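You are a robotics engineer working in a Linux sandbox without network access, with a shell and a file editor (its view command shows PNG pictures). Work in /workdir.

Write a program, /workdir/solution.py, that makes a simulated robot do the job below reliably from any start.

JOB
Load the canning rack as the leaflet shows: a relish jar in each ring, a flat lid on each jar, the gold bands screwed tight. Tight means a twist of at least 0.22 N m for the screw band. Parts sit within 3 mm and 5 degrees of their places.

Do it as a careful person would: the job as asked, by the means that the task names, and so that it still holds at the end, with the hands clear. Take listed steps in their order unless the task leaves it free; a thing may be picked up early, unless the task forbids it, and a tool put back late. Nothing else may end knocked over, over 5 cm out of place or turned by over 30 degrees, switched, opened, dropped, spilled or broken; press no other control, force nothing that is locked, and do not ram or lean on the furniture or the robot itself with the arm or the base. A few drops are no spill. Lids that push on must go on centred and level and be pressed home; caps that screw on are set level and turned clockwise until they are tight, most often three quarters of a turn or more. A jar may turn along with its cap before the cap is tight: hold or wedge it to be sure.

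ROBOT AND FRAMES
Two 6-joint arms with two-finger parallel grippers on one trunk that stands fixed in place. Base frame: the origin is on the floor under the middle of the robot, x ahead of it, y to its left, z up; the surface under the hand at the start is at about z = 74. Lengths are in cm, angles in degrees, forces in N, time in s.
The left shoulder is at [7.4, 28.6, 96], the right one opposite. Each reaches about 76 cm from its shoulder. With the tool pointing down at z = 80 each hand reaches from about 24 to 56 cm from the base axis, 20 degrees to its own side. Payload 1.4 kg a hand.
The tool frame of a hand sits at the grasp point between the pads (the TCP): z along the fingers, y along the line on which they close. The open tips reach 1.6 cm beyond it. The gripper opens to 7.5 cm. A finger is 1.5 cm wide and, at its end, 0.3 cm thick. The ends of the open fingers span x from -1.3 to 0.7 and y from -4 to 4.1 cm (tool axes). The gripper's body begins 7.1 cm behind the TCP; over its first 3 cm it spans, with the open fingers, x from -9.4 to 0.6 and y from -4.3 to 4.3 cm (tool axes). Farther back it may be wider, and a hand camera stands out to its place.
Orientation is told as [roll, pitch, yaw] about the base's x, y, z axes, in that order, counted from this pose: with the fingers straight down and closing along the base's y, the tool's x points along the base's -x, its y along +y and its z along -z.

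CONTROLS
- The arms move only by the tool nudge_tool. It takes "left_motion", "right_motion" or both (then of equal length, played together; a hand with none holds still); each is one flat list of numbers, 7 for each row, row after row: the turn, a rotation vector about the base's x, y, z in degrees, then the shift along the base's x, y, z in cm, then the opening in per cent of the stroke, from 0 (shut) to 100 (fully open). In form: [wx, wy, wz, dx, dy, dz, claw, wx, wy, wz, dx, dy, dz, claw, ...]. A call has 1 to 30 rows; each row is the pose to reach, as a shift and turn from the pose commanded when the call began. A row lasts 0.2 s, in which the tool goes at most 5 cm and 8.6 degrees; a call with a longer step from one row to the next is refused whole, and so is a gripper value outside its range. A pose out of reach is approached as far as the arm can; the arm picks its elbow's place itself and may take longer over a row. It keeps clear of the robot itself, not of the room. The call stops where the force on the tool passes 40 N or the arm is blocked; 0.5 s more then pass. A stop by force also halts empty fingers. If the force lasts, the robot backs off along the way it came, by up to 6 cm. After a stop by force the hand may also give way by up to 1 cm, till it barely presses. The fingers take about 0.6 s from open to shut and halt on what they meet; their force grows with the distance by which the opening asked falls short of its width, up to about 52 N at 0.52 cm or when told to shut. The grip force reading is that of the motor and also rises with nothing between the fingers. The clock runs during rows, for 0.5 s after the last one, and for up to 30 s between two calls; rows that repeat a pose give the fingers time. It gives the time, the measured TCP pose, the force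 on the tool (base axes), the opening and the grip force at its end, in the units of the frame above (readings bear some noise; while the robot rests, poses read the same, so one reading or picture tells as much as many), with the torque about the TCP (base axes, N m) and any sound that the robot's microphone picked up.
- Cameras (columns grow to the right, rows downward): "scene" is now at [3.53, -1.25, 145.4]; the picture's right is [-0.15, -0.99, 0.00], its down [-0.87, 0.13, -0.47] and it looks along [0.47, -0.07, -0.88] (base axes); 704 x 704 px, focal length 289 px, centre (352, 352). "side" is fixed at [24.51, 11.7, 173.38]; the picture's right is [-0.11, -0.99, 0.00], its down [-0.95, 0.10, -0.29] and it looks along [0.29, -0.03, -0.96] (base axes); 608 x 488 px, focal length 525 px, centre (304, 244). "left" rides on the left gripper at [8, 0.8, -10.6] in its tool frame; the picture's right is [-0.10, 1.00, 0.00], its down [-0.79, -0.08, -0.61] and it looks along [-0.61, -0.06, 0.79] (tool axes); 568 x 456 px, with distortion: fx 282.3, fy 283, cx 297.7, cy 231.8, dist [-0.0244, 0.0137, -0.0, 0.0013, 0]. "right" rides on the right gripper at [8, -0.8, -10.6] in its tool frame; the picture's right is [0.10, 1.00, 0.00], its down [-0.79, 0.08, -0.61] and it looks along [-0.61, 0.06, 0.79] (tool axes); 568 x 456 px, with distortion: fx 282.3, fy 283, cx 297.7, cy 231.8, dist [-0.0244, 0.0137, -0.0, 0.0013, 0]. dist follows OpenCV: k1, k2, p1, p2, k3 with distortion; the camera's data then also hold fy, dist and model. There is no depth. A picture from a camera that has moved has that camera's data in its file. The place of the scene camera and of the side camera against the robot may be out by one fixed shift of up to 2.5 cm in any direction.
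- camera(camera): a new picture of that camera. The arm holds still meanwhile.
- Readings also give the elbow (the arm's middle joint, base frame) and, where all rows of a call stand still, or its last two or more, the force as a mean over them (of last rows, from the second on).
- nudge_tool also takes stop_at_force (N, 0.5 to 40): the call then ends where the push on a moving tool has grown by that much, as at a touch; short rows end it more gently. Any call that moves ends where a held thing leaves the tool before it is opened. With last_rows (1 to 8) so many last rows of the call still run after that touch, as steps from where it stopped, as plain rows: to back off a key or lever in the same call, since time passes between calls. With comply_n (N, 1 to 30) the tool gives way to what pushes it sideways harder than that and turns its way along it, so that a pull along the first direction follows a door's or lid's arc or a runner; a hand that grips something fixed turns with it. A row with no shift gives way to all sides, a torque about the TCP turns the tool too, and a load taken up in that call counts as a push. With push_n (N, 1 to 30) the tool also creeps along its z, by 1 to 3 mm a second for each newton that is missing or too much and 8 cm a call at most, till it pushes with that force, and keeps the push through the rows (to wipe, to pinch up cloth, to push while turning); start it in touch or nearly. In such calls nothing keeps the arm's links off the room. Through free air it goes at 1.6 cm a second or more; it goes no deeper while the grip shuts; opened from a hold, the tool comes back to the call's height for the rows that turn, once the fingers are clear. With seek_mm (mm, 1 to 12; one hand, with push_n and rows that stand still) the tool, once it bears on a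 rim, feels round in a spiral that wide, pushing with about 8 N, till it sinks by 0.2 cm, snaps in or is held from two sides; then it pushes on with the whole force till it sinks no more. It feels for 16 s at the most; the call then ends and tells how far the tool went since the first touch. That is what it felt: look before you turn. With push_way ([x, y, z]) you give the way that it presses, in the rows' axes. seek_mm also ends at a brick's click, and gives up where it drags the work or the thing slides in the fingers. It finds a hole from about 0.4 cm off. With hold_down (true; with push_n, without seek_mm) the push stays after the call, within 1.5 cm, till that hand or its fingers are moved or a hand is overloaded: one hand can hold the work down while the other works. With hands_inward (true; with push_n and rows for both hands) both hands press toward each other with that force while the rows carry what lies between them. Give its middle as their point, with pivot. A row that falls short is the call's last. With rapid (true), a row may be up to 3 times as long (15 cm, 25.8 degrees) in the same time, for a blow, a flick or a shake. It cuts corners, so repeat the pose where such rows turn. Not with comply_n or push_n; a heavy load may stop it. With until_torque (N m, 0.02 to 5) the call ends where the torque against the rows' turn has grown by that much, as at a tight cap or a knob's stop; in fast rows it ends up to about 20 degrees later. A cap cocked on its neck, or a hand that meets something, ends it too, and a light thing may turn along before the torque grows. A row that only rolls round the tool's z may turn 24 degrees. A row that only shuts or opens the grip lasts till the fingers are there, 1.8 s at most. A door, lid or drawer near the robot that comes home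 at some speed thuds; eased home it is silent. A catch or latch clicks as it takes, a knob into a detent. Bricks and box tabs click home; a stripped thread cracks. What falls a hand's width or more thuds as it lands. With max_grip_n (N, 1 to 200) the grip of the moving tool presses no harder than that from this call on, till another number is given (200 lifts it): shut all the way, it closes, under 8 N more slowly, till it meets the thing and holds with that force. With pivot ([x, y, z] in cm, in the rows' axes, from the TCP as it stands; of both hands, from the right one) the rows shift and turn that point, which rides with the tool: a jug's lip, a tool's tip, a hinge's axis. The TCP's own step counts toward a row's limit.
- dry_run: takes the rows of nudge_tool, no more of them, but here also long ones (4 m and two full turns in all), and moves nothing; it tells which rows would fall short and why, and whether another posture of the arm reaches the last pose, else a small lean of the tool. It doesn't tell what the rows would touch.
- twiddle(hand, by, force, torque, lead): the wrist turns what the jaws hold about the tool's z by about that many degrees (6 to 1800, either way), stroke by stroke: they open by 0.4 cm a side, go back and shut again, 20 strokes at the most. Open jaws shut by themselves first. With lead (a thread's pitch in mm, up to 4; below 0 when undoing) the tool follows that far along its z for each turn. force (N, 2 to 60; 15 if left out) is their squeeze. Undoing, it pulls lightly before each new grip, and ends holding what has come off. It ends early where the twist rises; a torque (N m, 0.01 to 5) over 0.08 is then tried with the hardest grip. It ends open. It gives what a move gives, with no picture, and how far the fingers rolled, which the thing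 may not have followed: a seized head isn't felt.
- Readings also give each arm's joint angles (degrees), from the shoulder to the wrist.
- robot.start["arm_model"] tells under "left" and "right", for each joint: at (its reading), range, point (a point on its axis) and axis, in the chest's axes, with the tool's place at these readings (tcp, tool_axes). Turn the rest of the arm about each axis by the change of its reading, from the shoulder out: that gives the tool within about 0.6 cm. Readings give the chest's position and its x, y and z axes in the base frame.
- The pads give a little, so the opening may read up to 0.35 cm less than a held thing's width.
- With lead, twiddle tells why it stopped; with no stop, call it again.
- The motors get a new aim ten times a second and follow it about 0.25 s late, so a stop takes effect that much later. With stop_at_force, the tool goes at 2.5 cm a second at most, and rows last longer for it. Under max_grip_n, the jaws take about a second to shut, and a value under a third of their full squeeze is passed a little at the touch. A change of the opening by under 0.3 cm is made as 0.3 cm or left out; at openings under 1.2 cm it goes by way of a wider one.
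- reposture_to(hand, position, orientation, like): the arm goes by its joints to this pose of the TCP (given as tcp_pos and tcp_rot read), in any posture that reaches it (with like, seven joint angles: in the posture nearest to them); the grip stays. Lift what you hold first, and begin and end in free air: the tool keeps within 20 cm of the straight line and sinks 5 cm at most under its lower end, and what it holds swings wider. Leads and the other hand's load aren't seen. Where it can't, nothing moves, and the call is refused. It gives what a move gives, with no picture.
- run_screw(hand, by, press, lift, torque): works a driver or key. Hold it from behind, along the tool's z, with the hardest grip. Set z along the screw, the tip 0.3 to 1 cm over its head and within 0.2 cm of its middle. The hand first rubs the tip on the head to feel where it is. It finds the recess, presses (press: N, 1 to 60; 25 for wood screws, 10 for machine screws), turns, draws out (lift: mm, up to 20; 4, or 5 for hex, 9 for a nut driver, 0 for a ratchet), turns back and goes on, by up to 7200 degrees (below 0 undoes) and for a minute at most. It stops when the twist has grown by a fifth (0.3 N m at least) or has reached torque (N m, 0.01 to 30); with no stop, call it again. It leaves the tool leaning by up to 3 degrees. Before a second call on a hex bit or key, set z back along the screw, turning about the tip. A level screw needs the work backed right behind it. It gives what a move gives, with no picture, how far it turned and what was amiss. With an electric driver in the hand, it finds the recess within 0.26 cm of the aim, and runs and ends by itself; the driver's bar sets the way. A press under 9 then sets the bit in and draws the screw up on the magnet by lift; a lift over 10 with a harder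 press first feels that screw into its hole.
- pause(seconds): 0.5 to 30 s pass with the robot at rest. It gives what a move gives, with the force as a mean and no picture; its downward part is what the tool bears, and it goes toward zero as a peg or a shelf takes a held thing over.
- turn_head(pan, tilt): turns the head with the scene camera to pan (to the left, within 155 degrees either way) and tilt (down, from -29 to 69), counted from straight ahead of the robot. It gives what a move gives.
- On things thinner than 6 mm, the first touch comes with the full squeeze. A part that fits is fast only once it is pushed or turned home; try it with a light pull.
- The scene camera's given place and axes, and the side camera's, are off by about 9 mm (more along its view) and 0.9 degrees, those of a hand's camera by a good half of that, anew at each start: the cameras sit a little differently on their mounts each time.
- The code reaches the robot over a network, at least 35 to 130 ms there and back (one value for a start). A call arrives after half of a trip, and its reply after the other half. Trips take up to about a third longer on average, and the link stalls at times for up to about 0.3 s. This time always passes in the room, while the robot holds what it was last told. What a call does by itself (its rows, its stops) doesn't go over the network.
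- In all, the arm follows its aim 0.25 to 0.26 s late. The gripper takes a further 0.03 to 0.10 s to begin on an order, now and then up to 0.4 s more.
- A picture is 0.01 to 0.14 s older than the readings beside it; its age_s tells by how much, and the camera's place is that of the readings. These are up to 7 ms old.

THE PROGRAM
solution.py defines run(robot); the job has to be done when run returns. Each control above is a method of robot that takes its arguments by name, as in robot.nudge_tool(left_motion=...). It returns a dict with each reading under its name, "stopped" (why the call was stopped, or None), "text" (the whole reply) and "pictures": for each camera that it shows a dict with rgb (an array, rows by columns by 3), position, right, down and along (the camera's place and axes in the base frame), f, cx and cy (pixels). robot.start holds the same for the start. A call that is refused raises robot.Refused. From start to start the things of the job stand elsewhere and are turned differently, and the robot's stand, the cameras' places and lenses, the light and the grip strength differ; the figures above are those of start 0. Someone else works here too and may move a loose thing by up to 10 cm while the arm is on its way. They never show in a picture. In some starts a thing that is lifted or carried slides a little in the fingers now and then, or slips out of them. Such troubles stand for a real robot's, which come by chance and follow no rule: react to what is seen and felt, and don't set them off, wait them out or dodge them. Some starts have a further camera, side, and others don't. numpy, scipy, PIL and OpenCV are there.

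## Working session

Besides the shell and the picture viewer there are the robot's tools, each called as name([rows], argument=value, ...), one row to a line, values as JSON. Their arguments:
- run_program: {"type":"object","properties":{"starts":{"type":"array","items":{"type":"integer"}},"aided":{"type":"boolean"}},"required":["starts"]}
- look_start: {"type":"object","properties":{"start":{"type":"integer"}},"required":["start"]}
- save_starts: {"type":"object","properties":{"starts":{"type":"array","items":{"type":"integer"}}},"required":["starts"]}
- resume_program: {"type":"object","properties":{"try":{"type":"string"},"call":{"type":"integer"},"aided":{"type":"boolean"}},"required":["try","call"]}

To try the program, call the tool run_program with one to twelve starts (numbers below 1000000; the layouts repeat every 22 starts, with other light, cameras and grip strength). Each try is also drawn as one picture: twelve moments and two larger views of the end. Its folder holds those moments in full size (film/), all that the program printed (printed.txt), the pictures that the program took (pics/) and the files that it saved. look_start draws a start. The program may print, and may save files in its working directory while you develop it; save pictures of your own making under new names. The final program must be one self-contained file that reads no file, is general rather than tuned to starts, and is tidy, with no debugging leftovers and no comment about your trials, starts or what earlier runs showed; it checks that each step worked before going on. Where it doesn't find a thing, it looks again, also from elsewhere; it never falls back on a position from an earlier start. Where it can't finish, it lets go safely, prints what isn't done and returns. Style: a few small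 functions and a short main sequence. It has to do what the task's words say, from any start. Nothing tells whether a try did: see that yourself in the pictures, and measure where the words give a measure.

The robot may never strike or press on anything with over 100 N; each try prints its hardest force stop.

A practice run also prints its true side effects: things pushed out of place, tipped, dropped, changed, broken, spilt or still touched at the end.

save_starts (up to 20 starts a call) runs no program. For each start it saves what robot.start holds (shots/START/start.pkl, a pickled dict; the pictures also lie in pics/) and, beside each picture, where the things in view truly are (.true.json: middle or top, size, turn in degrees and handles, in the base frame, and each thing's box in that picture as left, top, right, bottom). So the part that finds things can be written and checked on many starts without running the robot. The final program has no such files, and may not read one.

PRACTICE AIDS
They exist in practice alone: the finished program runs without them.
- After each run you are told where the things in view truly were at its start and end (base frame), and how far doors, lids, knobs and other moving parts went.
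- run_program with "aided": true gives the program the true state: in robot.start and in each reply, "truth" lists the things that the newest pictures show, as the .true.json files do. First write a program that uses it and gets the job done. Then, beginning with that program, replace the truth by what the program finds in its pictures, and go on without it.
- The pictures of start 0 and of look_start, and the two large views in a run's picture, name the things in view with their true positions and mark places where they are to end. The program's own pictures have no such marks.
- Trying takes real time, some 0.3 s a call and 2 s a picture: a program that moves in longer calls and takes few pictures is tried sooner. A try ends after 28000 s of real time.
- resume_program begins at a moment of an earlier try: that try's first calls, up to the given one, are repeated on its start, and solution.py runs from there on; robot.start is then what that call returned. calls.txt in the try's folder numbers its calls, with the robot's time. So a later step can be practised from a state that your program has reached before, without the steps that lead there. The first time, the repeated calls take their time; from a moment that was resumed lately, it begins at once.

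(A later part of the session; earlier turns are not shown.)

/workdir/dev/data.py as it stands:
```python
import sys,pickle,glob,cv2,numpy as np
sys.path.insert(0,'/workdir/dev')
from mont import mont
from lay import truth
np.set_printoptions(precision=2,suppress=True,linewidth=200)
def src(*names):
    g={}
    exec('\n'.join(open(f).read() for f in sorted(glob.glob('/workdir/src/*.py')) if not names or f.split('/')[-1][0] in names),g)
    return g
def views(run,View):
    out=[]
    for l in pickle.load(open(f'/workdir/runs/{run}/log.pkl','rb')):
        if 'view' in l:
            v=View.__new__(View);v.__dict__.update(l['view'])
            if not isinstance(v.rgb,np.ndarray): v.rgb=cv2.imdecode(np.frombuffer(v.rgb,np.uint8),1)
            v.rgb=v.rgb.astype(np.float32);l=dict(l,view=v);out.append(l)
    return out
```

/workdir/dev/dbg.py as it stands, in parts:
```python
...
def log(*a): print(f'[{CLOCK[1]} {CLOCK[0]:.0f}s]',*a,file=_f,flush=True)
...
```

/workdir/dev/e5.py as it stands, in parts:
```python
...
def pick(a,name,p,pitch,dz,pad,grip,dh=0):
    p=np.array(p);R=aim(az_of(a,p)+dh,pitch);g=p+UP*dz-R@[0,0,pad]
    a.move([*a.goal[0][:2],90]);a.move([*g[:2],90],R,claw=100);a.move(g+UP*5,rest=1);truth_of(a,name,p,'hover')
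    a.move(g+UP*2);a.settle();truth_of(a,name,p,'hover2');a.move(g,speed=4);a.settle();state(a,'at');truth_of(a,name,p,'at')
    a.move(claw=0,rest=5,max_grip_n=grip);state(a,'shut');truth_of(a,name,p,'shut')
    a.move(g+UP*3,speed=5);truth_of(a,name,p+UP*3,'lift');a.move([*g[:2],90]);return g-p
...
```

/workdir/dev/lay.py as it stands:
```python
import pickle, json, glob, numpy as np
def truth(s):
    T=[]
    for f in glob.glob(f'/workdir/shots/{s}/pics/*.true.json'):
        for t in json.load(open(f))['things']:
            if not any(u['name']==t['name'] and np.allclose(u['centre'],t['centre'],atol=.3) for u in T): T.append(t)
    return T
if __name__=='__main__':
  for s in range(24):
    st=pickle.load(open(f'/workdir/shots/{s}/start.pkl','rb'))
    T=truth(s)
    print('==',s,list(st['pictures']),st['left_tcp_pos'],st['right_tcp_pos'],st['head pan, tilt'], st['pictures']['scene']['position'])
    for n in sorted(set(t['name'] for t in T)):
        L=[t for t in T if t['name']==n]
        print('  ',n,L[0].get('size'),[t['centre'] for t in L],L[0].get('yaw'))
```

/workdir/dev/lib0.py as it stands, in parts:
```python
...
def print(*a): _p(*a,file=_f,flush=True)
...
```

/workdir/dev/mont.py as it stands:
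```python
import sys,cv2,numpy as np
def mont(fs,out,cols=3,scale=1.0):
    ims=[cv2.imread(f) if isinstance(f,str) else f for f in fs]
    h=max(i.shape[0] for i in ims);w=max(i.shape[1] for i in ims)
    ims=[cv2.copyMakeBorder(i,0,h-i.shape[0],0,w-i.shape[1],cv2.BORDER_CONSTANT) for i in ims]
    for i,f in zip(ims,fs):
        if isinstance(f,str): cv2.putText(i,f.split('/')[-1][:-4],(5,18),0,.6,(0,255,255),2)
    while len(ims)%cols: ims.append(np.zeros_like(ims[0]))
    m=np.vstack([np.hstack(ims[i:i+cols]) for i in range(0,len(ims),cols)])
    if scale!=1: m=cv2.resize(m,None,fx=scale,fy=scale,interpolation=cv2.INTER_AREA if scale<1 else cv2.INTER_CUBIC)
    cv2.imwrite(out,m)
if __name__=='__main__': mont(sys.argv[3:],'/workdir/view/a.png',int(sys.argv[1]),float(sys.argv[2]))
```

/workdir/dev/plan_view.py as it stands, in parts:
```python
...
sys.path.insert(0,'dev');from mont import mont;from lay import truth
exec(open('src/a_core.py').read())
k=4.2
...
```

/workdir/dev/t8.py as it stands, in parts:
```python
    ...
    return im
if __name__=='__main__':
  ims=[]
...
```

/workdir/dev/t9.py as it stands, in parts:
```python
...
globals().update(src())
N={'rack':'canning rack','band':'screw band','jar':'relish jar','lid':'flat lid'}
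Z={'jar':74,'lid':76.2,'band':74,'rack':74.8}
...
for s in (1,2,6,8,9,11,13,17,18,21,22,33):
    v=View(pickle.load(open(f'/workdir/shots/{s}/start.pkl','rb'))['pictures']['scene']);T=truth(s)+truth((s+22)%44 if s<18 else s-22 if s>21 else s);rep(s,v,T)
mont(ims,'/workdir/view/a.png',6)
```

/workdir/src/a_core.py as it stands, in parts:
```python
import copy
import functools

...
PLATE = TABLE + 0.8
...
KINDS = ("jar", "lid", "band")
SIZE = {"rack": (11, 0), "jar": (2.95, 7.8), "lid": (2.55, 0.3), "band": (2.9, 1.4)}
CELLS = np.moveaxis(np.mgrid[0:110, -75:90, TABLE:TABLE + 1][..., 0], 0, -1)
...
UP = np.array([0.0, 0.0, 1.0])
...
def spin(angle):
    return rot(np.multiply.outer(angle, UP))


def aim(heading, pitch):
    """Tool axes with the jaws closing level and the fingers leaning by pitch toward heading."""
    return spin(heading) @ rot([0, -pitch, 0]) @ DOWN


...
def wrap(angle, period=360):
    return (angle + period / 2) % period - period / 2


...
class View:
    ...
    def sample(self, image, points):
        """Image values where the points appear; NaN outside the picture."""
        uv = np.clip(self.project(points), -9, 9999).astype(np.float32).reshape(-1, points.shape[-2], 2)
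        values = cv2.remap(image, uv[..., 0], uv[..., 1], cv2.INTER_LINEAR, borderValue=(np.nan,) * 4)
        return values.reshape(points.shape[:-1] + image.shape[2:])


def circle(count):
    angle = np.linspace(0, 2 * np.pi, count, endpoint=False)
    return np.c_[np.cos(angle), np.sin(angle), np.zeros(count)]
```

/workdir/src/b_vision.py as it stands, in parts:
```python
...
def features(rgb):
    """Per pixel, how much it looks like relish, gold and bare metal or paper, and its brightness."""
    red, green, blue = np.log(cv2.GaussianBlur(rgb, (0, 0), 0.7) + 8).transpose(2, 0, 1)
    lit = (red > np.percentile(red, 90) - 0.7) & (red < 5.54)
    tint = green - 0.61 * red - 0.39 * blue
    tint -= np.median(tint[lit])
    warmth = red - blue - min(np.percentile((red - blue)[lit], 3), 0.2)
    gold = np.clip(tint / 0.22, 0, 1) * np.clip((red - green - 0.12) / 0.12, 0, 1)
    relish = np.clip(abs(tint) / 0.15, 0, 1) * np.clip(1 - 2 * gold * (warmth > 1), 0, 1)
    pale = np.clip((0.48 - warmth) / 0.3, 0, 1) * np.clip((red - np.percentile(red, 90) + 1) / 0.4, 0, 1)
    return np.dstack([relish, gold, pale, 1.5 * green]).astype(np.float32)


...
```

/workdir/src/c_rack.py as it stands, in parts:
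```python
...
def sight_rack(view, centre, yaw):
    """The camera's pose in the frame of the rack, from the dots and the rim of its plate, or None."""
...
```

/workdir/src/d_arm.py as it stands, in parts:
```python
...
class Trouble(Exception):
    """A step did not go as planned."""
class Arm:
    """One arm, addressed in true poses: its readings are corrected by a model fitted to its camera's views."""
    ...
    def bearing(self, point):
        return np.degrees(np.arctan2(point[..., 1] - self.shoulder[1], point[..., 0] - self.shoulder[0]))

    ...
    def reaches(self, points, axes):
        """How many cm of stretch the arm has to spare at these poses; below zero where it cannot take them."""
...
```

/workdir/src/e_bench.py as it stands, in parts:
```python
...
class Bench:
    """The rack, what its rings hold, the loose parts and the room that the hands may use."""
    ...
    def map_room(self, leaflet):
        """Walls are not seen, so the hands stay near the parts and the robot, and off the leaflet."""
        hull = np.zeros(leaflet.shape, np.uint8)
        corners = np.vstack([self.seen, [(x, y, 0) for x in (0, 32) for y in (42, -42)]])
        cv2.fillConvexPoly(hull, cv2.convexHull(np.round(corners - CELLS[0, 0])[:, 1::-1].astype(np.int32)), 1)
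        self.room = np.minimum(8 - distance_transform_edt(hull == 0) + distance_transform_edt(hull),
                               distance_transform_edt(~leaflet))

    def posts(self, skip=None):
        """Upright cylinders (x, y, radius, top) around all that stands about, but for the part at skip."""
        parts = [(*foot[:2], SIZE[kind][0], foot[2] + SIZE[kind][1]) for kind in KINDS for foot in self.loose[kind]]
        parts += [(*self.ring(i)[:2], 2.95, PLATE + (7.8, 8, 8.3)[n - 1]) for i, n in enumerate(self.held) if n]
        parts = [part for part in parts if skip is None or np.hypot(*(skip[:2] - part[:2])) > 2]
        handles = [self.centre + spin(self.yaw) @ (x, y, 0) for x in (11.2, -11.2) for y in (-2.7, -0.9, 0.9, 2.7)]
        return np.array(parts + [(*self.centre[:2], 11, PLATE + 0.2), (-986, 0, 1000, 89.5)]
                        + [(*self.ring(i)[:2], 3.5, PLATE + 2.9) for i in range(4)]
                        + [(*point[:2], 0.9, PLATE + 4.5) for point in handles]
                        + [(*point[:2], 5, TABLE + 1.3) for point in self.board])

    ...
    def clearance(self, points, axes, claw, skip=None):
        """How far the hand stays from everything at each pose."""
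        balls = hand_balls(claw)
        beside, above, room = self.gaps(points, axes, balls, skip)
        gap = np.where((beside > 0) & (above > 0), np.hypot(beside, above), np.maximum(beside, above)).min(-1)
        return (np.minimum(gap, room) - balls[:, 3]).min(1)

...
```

View /workdir/view/a.png

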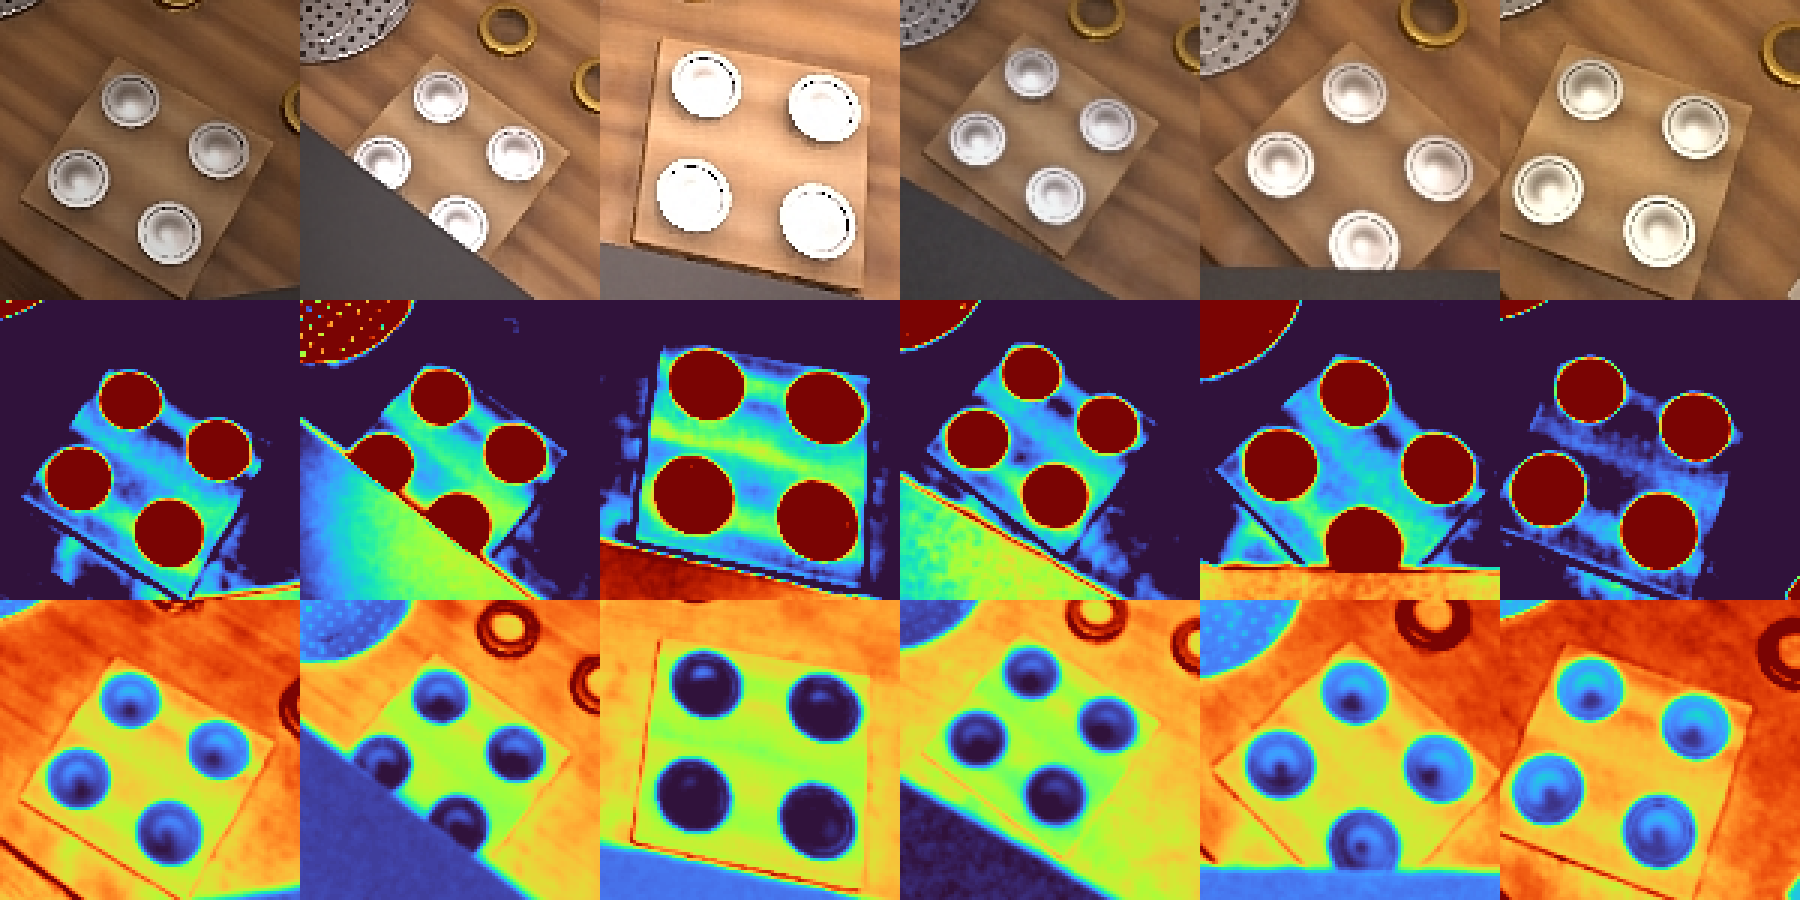

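```bash
cd /workdir && python - <<'EOF'
s=open('src/b_vision.py').read()
s=s.replace("pale = np.clip((0.48 - warmth) / 0.3, 0, 1) * np.clip((red - np.percentile(red, 90) + 1) / 0.4, 0, 1)","pale = np.clip((0.36 - warmth) / 0.2, 0, 1) * np.clip((blue - bright + 0.75) / 0.3, 0, 1)")
s=s.replace("    lit = (red > np.percentile(red, 90) - 0.7) & (red < 5.54)\n","    bright = np.percentile(red, 90)\n    lit = (red > bright - 0.7) & (red < 5.54)\n").replace("3), 0.2)","3), 0.25)")
open('src/b_vision.py','w').write(s)
EOF
cd dev; sed -i "s/N={'rack':'canning rack','band':'screw band','jar':'relish jar','lid':'flat lid'}/N={'rack':'canning rack','lid':'flat lid'}/" t9.py; python t9.py
```

```text
0: rack 46 | lid 97 95 92 80 13x | 
3: rack 37 | lid 90 70 65 51 29x | 
4: rack 81 | lid 97 92 69 57 17x | 
7: rack 72 | lid 80 63 50 48 25x | 
12: rack 73 | lid 85 80 71 68 32x | 
20: rack 39x | lid 97 96 85 77 39x | 
1: rack 57 | lid 100 99 76 68 41x | 
2: rack 77 | lid 93 69 68 53 12x | 
6: rack 60 | lid 97 84 65 42 33x | 
8: rack 22 | lid 100 83 78 73 26x | 
9: rack 67 | lid 81 79 75 61 13x | 
11: rack 74 | lid 89 85 71 63 22x | 
13: rack 62 | lid 99 98 81 73 14x | 
17: rack 47 | lid 97 88 71 50 38x | 
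18: rack 46 | lid 99 97 95 92 24x | 
21: rack 62 | lid 95 93 89 40x 39 | 
22: rack 69 | lid 98 97 81 78 18x | 
33: rack 47 | lid 92 69 68 67 18x | 
```

```bash
cd /workdir && python - <<'EOF'
s=open('src/b_vision.py').read()
s=s.replace("pale = np.clip((0.36 - warmth) / 0.2, 0, 1) * np.clip((blue - bright + 0.75) / 0.3, 0, 1)","shine = cv2.morphologyEx(blue, cv2.MORPH_CLOSE, np.ones((5, 5))) - bright\n    pale = np.clip((0.36 - warmth) / 0.2, 0, 1) * np.clip((shine + 0.9) / 0.35, 0, 1)")
open('src/b_vision.py','w').write(s)
EOF
cd dev; python t9.py
```

```text
0: rack 90 | lid 95 93 90 71 18x | 
3: rack 62 | lid 86 62 59 44 15x | 
4: rack 99 | lid 90 87 54 47 15x | 
7: rack 94 | lid 76 60 49 38 16x | 
12: rack 94 | lid 80 75 70 58 29x | 
20: rack 69 | lid 94 92 79 73 38x | 
1: rack 75 | lid 99 99 73 65 38x | 
2: rack 80 | lid 92 69 67 52 16x | 
6: rack 92 | lid 85 68 56 31x 29 | 
8: rack 54 | lid 100 81 72 67 18x | 
9: rack 89 | lid 79 78 75 61 15x | 
11: rack 97 | lid 86 83 61 52 23x | 
13: rack 75 | lid 98 91 76 69 14x | 
17: rack 65 | lid 98 82 65 43 41x | 
18: rack 72 | lid 99 95 93 85 24x | 
21: rack 91 | lid 91 89 88 39 29x | 
22: rack 97 | lid 100 97 83 77 17x | 
33: rack 70 | lid 87 67 66 60 20x | 
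```

```bash
cd /workdir/dev && cat > t12.py <<'EOF'
from data import *
globals().update(src())
acc={};ims=[]
for s in (0,3,4,7,12,20):
    L=views(f'016_start{s}',View);t=[t for t in L[0]['truth'] if t['name']=='canning rack'][0];sc=np.zeros(2)
    for l in L[1:]:
        v=l['view'];o=sight_rack(v,np.array(t['centre']),t['yaw'])
        if o is None: continue
        v.point,v.axes=o
        if np.linalg.norm(v.point)>33: continue
        w=np.log(v.rgb[...,0]+8)-np.log(v.rgb[...,2]+8)
        for sg in (1,-1):
            for x in (10.6,10.9,11.2,11.5):
                G=np.mgrid[0:1,-4.5:4.5:.04,5.5:-.5:-.04][:,0].transpose(2,1,0).astype(float);G[...,0]=x*sg
                acc.setdefault(x,[]).append(v.sample(w,G))
        for k in range(4):
            bar=np.c_[np.full(12,11.3),np.linspace(-2,2,12),np.full(12,4.35)]@spin(90*k).T
            n=np.cross(spin(90*k)[:,1],bar-v.point);n/=np.linalg.norm(n,axis=1,keepdims=True)
            a,b,c=(v.sample(w,bar+d*n) for d in (0,.45,-.45))
            sc[k%2]+=np.nansum(np.clip(np.minimum(b,c)-a,0,1))/12
    print(s,sc)
for x,a in acc.items():
    m=np.nanmean(a,0);ims.append(cv2.resize(cv2.applyColorMap(np.clip((m-.2)*500,0,255).astype(np.uint8),cv2.COLORMAP_TURBO),None,fx=2,fy=2))
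mont(ims,'/workdir/view/a.png',4)
EOF
python t12.py
```

```text
0 [3.1 0.1]
3 [1.74 0.14]
4 [2.32 0.07]
7 [1.46 0.05]
12 [2.57 0.14]
20 [2.54 0.16]
```

View /workdir/view/a.png

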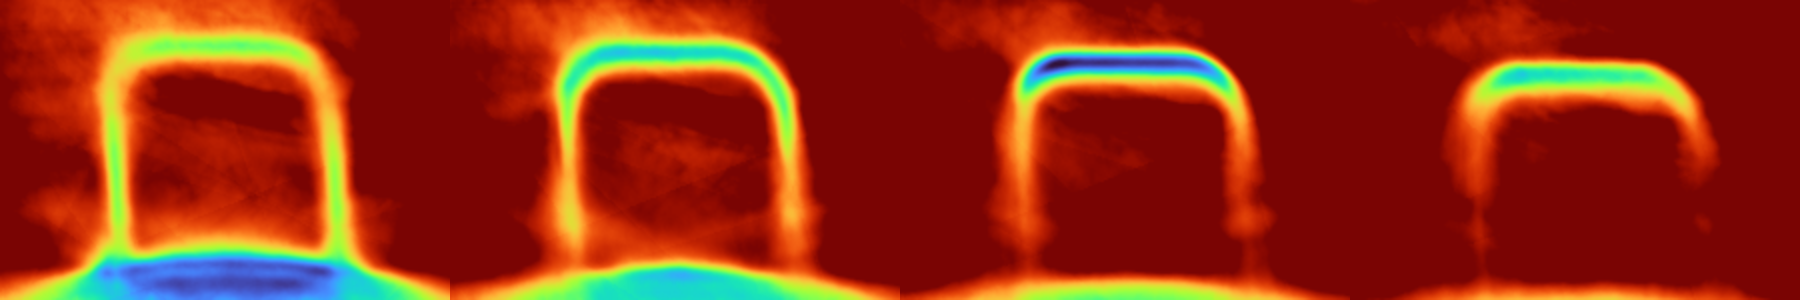

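```bash
cd /workdir && python - <<'EOF'
s=open('src/e_bench.py').read()
s=s.replace("for x in (11.2, -11.2) for y in (-2.7, -0.9, 0.9, 2.7)]","for x in (10.9, -10.9) for y in (-1.8, -0.6, 0.6, 1.8)]").replace("(*point[:2], 0.9, PLATE + 4.5)","(*point[:2], 0.7, PLATE + 4.5)")
open('src/e_bench.py','w').write(s)
s=open('src/a_core.py').read()
s=s.replace("import copy\n","import collections\nimport copy\n")
open('src/a_core.py','w').write(s)
EOF
cat > src/f_plan.py <<'EOF'


# ---------------------------------------------------------------- choosing grips

Grip = collections.namedtuple("Grip", "pad height claw force width")
Plan = collections.namedtuple("Plan", "cost arm grip pitch heading")
BODY = Grip((-0.2, 0, 0.7), 4.7, 100, 200, 5.82)
NECK = Grip((-0.2, 0, 1.3), 7.0, 96, 200, 5.05)
LID = Grip((0.25, 0, 1.25), 0.15, 84, 16, 5.05)
BAND = Grip((0.2, 0, 1.1), 0.8, 94, 36, 5.7)
HOLD = Grip((-0.3, 0, 1.3), 4.3, 94, 28, 5.82)
TURN = Grip((-0.2, 0, 1.3), 1.0, 92, 200, 5.7)
GRIPS = {"jar": (BODY, NECK), "lid": (LID,), "band": (BAND,)}
SEAT = {"jar": 0, "lid": 7.65, "band": 6.7}
PITCHES = np.array([8, 15, 20, 25, 30, 35, 40, 45, 49, 53, 58, 63, 68, 72, 75])
SWINGS = np.arange(-100, 101, 10)


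def hand_at(foot, grip, axes):
    return foot + UP * grip.height - axes @ grip.pad


def efforts(arm, bench, foot, grip, headings, pitch):
    """For each heading, how awkward it is to hold a part there; infinite where the hand cannot."""
    axes = aim(headings, pitch)
    points = hand_at(foot, grip, axes)
    spare = np.minimum(arm.reaches(points, axes), arm.reaches(points + UP * 3, axes))
    gap = np.zeros(len(points))
    if spare.max() > 0:
        gap[spare > 0] = bench.clearance(points[spare > 0], axes[spare > 0], grip.claw, foot)
    cost = 0.012 * abs(wrap(headings - arm.bearing(foot))) + 0.05 * abs(pitch - 20)
    return np.where(gap > 0.3, cost + 5 * np.maximum(1.5 - gap, 0) + 0.7 * np.maximum(2.5 - spare, 0), np.inf)


def ways_to_hold(arms, bench, foot, grips):
    """The easiest heading for each arm, grip and pitch that can hold a part at foot."""
    plans = {}
    for arm, grip, pitch in itertools.product(arms, grips, PITCHES):
        costs = efforts(arm, bench, foot, grip, arm.bearing(foot) + SWINGS, pitch) + 4 * (grip is NECK)
        if np.isfinite(costs.min()):
            plans[arm, grip, pitch] = Plan(costs.min(), arm, grip, pitch, arm.bearing(foot) + SWINGS[np.argmin(costs)])
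    return plans


def stroke(arm, bench, foot, pitch):
    """The headings, clockwise, of the longest stroke by which this arm can turn a band at foot."""
    headings = arm.bearing(foot) + np.arange(90, -91, -5)
    costs = efforts(arm, bench, foot, BAND, headings, pitch)
    runs = [[heading for heading, _ in run] for good, run in
            itertools.groupby(zip(headings, costs), lambda pair: np.isfinite(pair[1])) if good]
    return max(runs, key=len, default=[])


def ways_to_seat(arms, bench, kind, ring):
    foot = bench.ring(ring) + UP * SEAT[kind]
    plans = {key: plan for key, plan in ways_to_hold(arms, bench, foot, GRIPS[kind][:1]).items() if plan.pitch <= 45}
    if kind != "band":
        return plans
    strokes = {key: stroke(plan.arm, bench, foot, plan.pitch) for key, plan in plans.items()}
    return {key: plans[key]._replace(cost=plans[key].cost + 30 / len(headings), heading=headings[0])
            for key, headings in strokes.items() if len(headings) > 6}


def cheapest(plans):
    return min(plans, key=lambda plan: plan.cost, default=Plan(np.inf, *[None] * 4))


def next_move(arms, bench, kind):
    """A loose part, how to pick it up and the ring it goes to, hardest ring first; no ring if it must come nearer."""
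    picks = [ways_to_hold(arms, bench, foot, GRIPS[kind]) for foot in bench.loose[kind]]
    seats = {ring: ways_to_seat(arms, bench, kind, ring) for ring in range(4) if bench.held[ring] == KINDS.index(kind)}
    for ring in sorted(seats, key=lambda ring: -cheapest(seats[ring].values()).cost):
        ways = [(plan.cost + seats[ring][key].cost, index, plan)
                for index, plans in enumerate(picks) for key, plan in plans.items() if key in seats[ring]]
        if ways:
            return *min(ways, key=lambda way: way[0])[1:], ring
    index = min(range(len(picks)), key=lambda index: cheapest(picks[index].values()).cost)
    if not picks[index]:
        raise Trouble(f"no hand can get at a {kind}")
    return index, cheapest(picks[index].values()), None


def free_spot(bench, kind, pick):
    """A clear place on the table, within easy reach, where the hand can set down what it holds, and its heading."""
    spots = CELLS[::3, ::3][bench.room[::3, ::3] > 8.5]
    x, y, radius, _ = bench.posts().T
    spots = spots[(np.hypot(spots[:, :1] - x, spots[:, 1:2] - y) - radius).min(1) > SIZE[kind][0] + 1.5]
    ways = []
    for spot in spots:
        costs = efforts(pick.arm, bench, spot, pick.grip, pick.arm.bearing(spot) + SWINGS[5:-5], pick.pitch)
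        away = abs(np.linalg.norm((spot - pick.arm.shoulder)[:2]) - 52) + 0.3 * np.linalg.norm(spot - pick.arm.goal[0])
        ways.append((costs.min() + 0.3 * away, spot, pick.arm.bearing(spot) + SWINGS[5:-5][np.argmin(costs)]))
    cost, spot, heading = min(ways, key=lambda way: way[0], default=(np.inf, None, None))
    if np.isinf(cost):
        raise Trouble(f"no free place for the {kind}")
    return spot, heading
EOF
sed -i 's/^import functools$/import functools\nimport itertools/' src/a_core.py
cat > dev/sim.py <<'EOF'
from data import *
import time
globals().update(src())
NAMES={'jar':'relish jar','lid':'flat lid','band':'screw band','rack':'canning rack'}
class R: pass
def setup(s):
    r=R();r.start=pickle.load(open(f'/workdir/shots/{s}/start.pkl','rb'));arms=[Arm(r,'left'),Arm(r,'right')]
    T=truth(s)+(truth(s+22) if s<18 else []);b=Bench()
    for t in T:
        for k in KINDS:
            f=np.array(t['centre'])-UP*SIZE[k][1]/2
            if t['name']==NAMES[k] and all(np.linalg.norm(f-g)>2 for g in b.loose[k]) and t['tilt']<10: b.loose[k].append(f)
        if t['name']=='canning rack': b.centre=np.array([*t['centre'][:2],PLATE]);b.yaw=t['yaw']
    b.board=list(b.loose['lid']);b.seen=np.vstack([*sum(b.loose.values(),[]),b.centre+circle(12)*9])
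    b.map_room(np.zeros(CELLS.shape[:2],bool))
    return arms,b
def ps(p): return f'{p.arm.name[0]}{"N" if p.grip is NECK else ""} p{p.pitch} h{p.heading:.0f} c{p.cost:.1f}'
if __name__=='__main__':
  for s in map(int,sys.argv[1:]):
    arms,b=setup(s);t0=time.time();print('==',s,[len(v) for v in b.loose.values()])
    for kind in KINDS:
        out=''
        while b.loose[kind]:
            try: i,p,ring=next_move(arms,b,kind)
            except Trouble as e: out+=str(e);b.held=[KINDS.index(kind)+1]*4;b.loose[kind]=[];break
            f=b.loose[kind].pop(i)
            if ring is None:
                p.arm.goal=f,None;spot,h=free_spot(b,kind,p);b.loose[kind].append(spot);out+=f'RELAY {ps(p)} {f[:2]}->{spot[:2]} | '
            else:
                q=ways_to_seat([p.arm],b,kind,ring)[p.arm,p.grip,p.pitch];b.held[ring]+=1;out+=f'{ps(p)} -> h{q.heading:.0f} c{q.cost:.1f} | '
        b.held=[KINDS.index(kind)+1]*4
        print('  ',kind,out)
    print('   time',round(time.time()-t0))
EOF
cd dev; (python sim.py 0 3 6 7 10 11 > /tmp/a.txt &  python sim.py 12 16 20 21 1 15 > /tmp/b.txt; wait); cat /tmp/a.txt /tmp/b.txt
```

```text
== 0 [4, 4, 4]
   jar l p45 h-9 c1.2 -> h-27 c5.8 | l p25 h-35 c0.2 -> h-24 c4.2 | l p40 h-4 c1.0 -> h-35 c5.1 | RELAY lN p68 h-13 c6.5 [76.9 13. ]->[57. 18.] | l p20 h-13 c0.0 -> h-33 c3.5 | 
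   lid l p45 h-57 c5.5 -> h-27 c2.1 | r p30 h32 c4.6 -> h25 c0.5 | l p30 h-67 c4.6 -> h-24 c0.5 | l p20 h-63 c3.9 -> h-33 c0.5 | 
   band r p45 h-6 c1.2 -> h47 c5.5 | r p30 h16 c0.5 -> h75 c1.9 | l p40 h-65 c1.1 -> h36 c2.2 | r p35 h-32 c1.1 -> h104 c1.8 | 
   time 8
== 3 [3, 4, 4]
   jar l p20 h31 c0.0 -> h11 c3.5 | l p20 h22 c0.4 -> h36 c3.7 | l p40 h40 c1.0 -> h76 c5.5 | 
   lid l p20 h-21 c3.9 -> h26 c0.1 | l p20 h-38 c3.9 -> h11 c0.0 | l p20 h-90 c6.5 -> h27 c0.0 | l p45 h-121 c7.9 -> h76 c1.7 | 
   band l p20 h-15 c0.0 -> h106 c0.9 | l p20 h-31 c0.0 -> h101 c0.8 | l p20 h-7 c0.2 -> h117 c0.8 | l p20 h58 c0.6 -> h126 c0.8 | 
   time 6
== 6 [4, 4, 4]
   jar l p30 h-17 c0.5 -> h-32 c4.3 | l p25 h-45 c1.1 -> h-44 c3.9 | r p45 h19 c2.7 -> h47 c5.6 | RELAY lN p68 h-17 c6.4 [75.1  9. ]->[57. 18.] | l p20 h-13 c0.0 -> h-32 c3.5 | 
   lid l p30 h-65 c4.6 -> h-32 c0.5 | r p20 h29 c3.9 -> h27 c0.0 | l p25 h-71 c4.2 -> h-32 c0.2 | l p45 h-155 c6.5 -> h-44 c1.2 | 
   band r p30 h7 c0.5 -> h82 c1.9 | r p20 h-33 c0.4 -> h117 c0.8 | r p25 h14 c0.4 -> h111 c1.3 | r p30 h-53 c0.9 -> h127 c1.3 | 
   time 9
== 7 [4, 4, 4]
   jar l p20 h19 c0.1 -> h19 c3.5 | l p20 h71 c0.4 -> h15 c3.5 | l p30 h109 c1.1 -> h0 c4.3 | l p30 h51 c1.1 -> h0 c4.3 | 
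   lid l p20 h-28 c3.9 -> h0 c0.0 | l p20 h-42 c3.9 -> h15 c0.0 | l p20 h-61 c4.0 -> h19 c0.0 | l p20 h-56 c4.1 -> h0 c0.0 | 
   band l p20 h-36 c0.0 -> h90 c0.8 | l p20 h-25 c0.0 -> h105 c0.8 | l p20 h-67 c0.8 -> h109 c0.8 | l p35 h-28 c0.8 -> h90 c1.6 | 
   time 8
== 10 [4, 4, 4]
   jar l p35 h1 c0.8 -> h-27 c5.2 | l p40 h-3 c1.2 -> h-35 c5.1 | RELAY l p58 h-13 c3.2 [75.6 14.1]->[57. 21.] | l p20 h-10 c0.0 -> h-22 c3.5 | RELAY lN p68 h-5 c7.2 [79.6 23.7]->[57. 21.] | l p20 h-10 c0.0 -> h-31 c3.5 | 
   lid l p40 h-52 c5.2 -> h-27 c1.0 | r p25 h40 c4.2 -> h30 c0.2 | l p20 h-65 c3.9 -> h-22 c0.2 | l p20 h-63 c3.9 -> h-31 c0.0 | 
   band l p40 h-26 c1.0 -> h13 c2.8 | r p25 h8 c0.4 -> h90 c1.4 | l p25 h-53 c0.2 -> h48 c1.3 | r p25 h33 c0.5 -> h100 c1.4 | 
   time 9
== 11 [4, 4, 4]
   jar l p30 h-9 c0.5 -> h-30 c4.7 | l p40 h0 c1.1 -> h-28 c5.1 | l p45 h-11 c1.2 -> h-39 c5.3 | RELAY lN p68 h-31 c6.5 [73.5  4.1]->[57. 18.] | l p20 h-13 c0.0 -> h-39 c3.5 | 
   lid l p35 h-64 c4.9 -> h-30 c0.8 | r p20 h30 c3.9 -> h27 c0.0 | l p25 h-69 c4.2 -> h-28 c0.2 | l p20 h-93 c4.9 -> h-39 c0.0 | 
   band r p35 h6 c0.8 -> h71 c2.5 | r p20 h15 c0.0 -> h107 c0.9 | r p30 h-16 c0.5 -> h85 c2.1 | r p30 h-53 c1.0 -> h128 c1.3 | 
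   time 10
== 12 [4, 4, 4]
   jar l p20 h1 c0.0 -> h-39 c3.5 | l p20 h-10 c0.0 -> h-28 c3.5 | l p25 h-25 c1.0 -> h-27 c3.9 | no hand can get at a jar
   lid l p20 h-59 c3.9 -> h-27 c0.0 | l p20 h-57 c3.9 -> h-40 c0.0 | l p20 h-67 c3.9 -> h-39 c0.0 | l p20 h-91 c4.3 -> h-28 c0.0 | 
   band l p25 h-54 c0.6 -> h52 c1.2 | r p25 h10 c0.2 -> h93 c2.0 | r p20 h6 c0.0 -> h136 c0.8 | r p30 h-33 c0.9 -> h120 c1.4 | 
   time 8
== 16 [4, 4, 4]
   jar l p45 h-2 c1.2 -> h-31 c5.9 | l p30 h-10 c1.0 -> h-27 c4.3 | RELAY lN p68 h-9 c7.0 [78.7 18.8]->[57. 21.] | l p40 h-10 c1.0 -> h-39 c5.1 | RELAY lN p68 h-18 c7.3 [76.6  7.7]->[57. 18.] | l p20 h-13 c0.0 -> h-36 c3.5 | 
   lid r p40 h47 c5.2 -> h25 c1.0 | l p30 h-67 c4.6 -> h-27 c0.5 | r p20 h33 c3.9 -> h34 c0.0 | r p20 h30 c3.9 -> h24 c0.0 | 
   band r p40 h-16 c1.0 -> h60 c3.0 | l p40 h-53 c1.0 -> h33 c2.2 | r p20 h7 c0.0 -> h89 c1.1 | r p20 h-36 c0.5 -> h104 c1.0 | 
   time 9
== 20 [4, 4, 4]
   jar l p35 h-15 c0.8 -> h-21 c4.7 | l p25 h0 c0.2 -> h-30 c4.5 | l p35 h-2 c0.8 -> h-17 c4.7 | RELAY l p58 h-22 c3.0 [75.2 15.7]->[57. 24.] | l p20 h-7 c0.0 -> h-27 c3.5 | 
   lid l p35 h-50 c4.9 -> h-21 c1.2 | l p30 h-61 c4.6 -> h-30 c0.5 | l p20 h-45 c3.9 -> h-17 c0.0 | l p20 h-54 c3.9 -> h-27 c0.0 | 
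   band l p40 h-54 c1.0 -> h24 c2.6 | r p35 h-5 c0.8 -> h77 c2.3 | l p40 h-44 c2.2 -> h58 c2.0 | RELAY r p49 h23 c5.9 [68.8 -3.4]->[54. -9.] | r p30 h14 c0.6 -> h87 c2.1 | 
   time 8
== 21 [4, 4, 4]
   jar l p20 h43 c0.0 -> h-14 c3.5 | l p20 h15 c0.0 -> h-31 c3.5 | l p20 h7 c0.4 -> h-49 c3.6 | l p35 h28 c0.8 -> h-77 c5.4 | 
   lid l p20 h-60 c3.9 -> h-37 c0.2 | l p20 h-65 c3.9 -> h-14 c0.0 | r p20 h48 c3.9 -> h66 c0.0 | l p20 h-56 c3.9 -> h-31 c0.0 | 
   band l p15 h-38 c0.2 -> h73 c1.1 | r p20 h25 c0.0 -> h156 c1.2 | l p20 h-35 c0.1 -> h76 c0.8 | r p45 h24 c1.7 -> h131 c2.2 | 
   time 10
== 1 [4, 4, 4]
   jar l p20 h20 c0.0 -> h-26 c3.5 | l p20 h0 c0.0 -> h-39 c3.5 | l p20 h2 c0.0 -> h-31 c3.5 | l p35 h56 c1.3 -> h-19 c4.7 | 
   lid l p20 h-63 c3.9 -> h-31 c0.0 | l p20 h-69 c3.9 -> h-19 c0.0 | l p20 h-56 c3.9 -> h-26 c0.0 | r p20 h21 c3.9 -> h53 c0.0 | 
   band l p20 h-27 c0.3 -> h59 c0.8 | l p40 h-49 c1.0 -> h71 c1.8 | r p25 h25 c0.2 -> h114 c1.6 | r p35 h15 c0.8 -> h143 c1.6 | 
   time 8
== 15 [4, 4, 4]
   jar l p30 h-19 c0.5 -> h-38 c4.3 | l p35 h-20 c0.8 -> h-48 c4.7 | RELAY l p58 h-12 c1.9 [73.5 15.6]->[57. 18.] | l p20 h-13 c0.0 -> h-48 c3.5 | RELAY r p58 h31 c2.4 [71.3 -5.4]->[ 57. -21.] | r p20 h10 c0.0 -> h39 c3.5 | 
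   lid l p20 h-64 c3.9 -> h-48 c0.0 | r p20 h16 c3.9 -> h24 c0.0 | r p20 h36 c4.2 -> h28 c0.0 | l p20 h-73 c3.9 -> h-37 c0.0 | 
   band r p20 h-14 c0.0 -> h103 c1.0 | r p20 h4 c0.0 -> h127 c0.8 | r p20 h-9 c0.1 -> h114 c0.8 | r p30 h-42 c0.9 -> h124 c1.4 | 
   time 10
```

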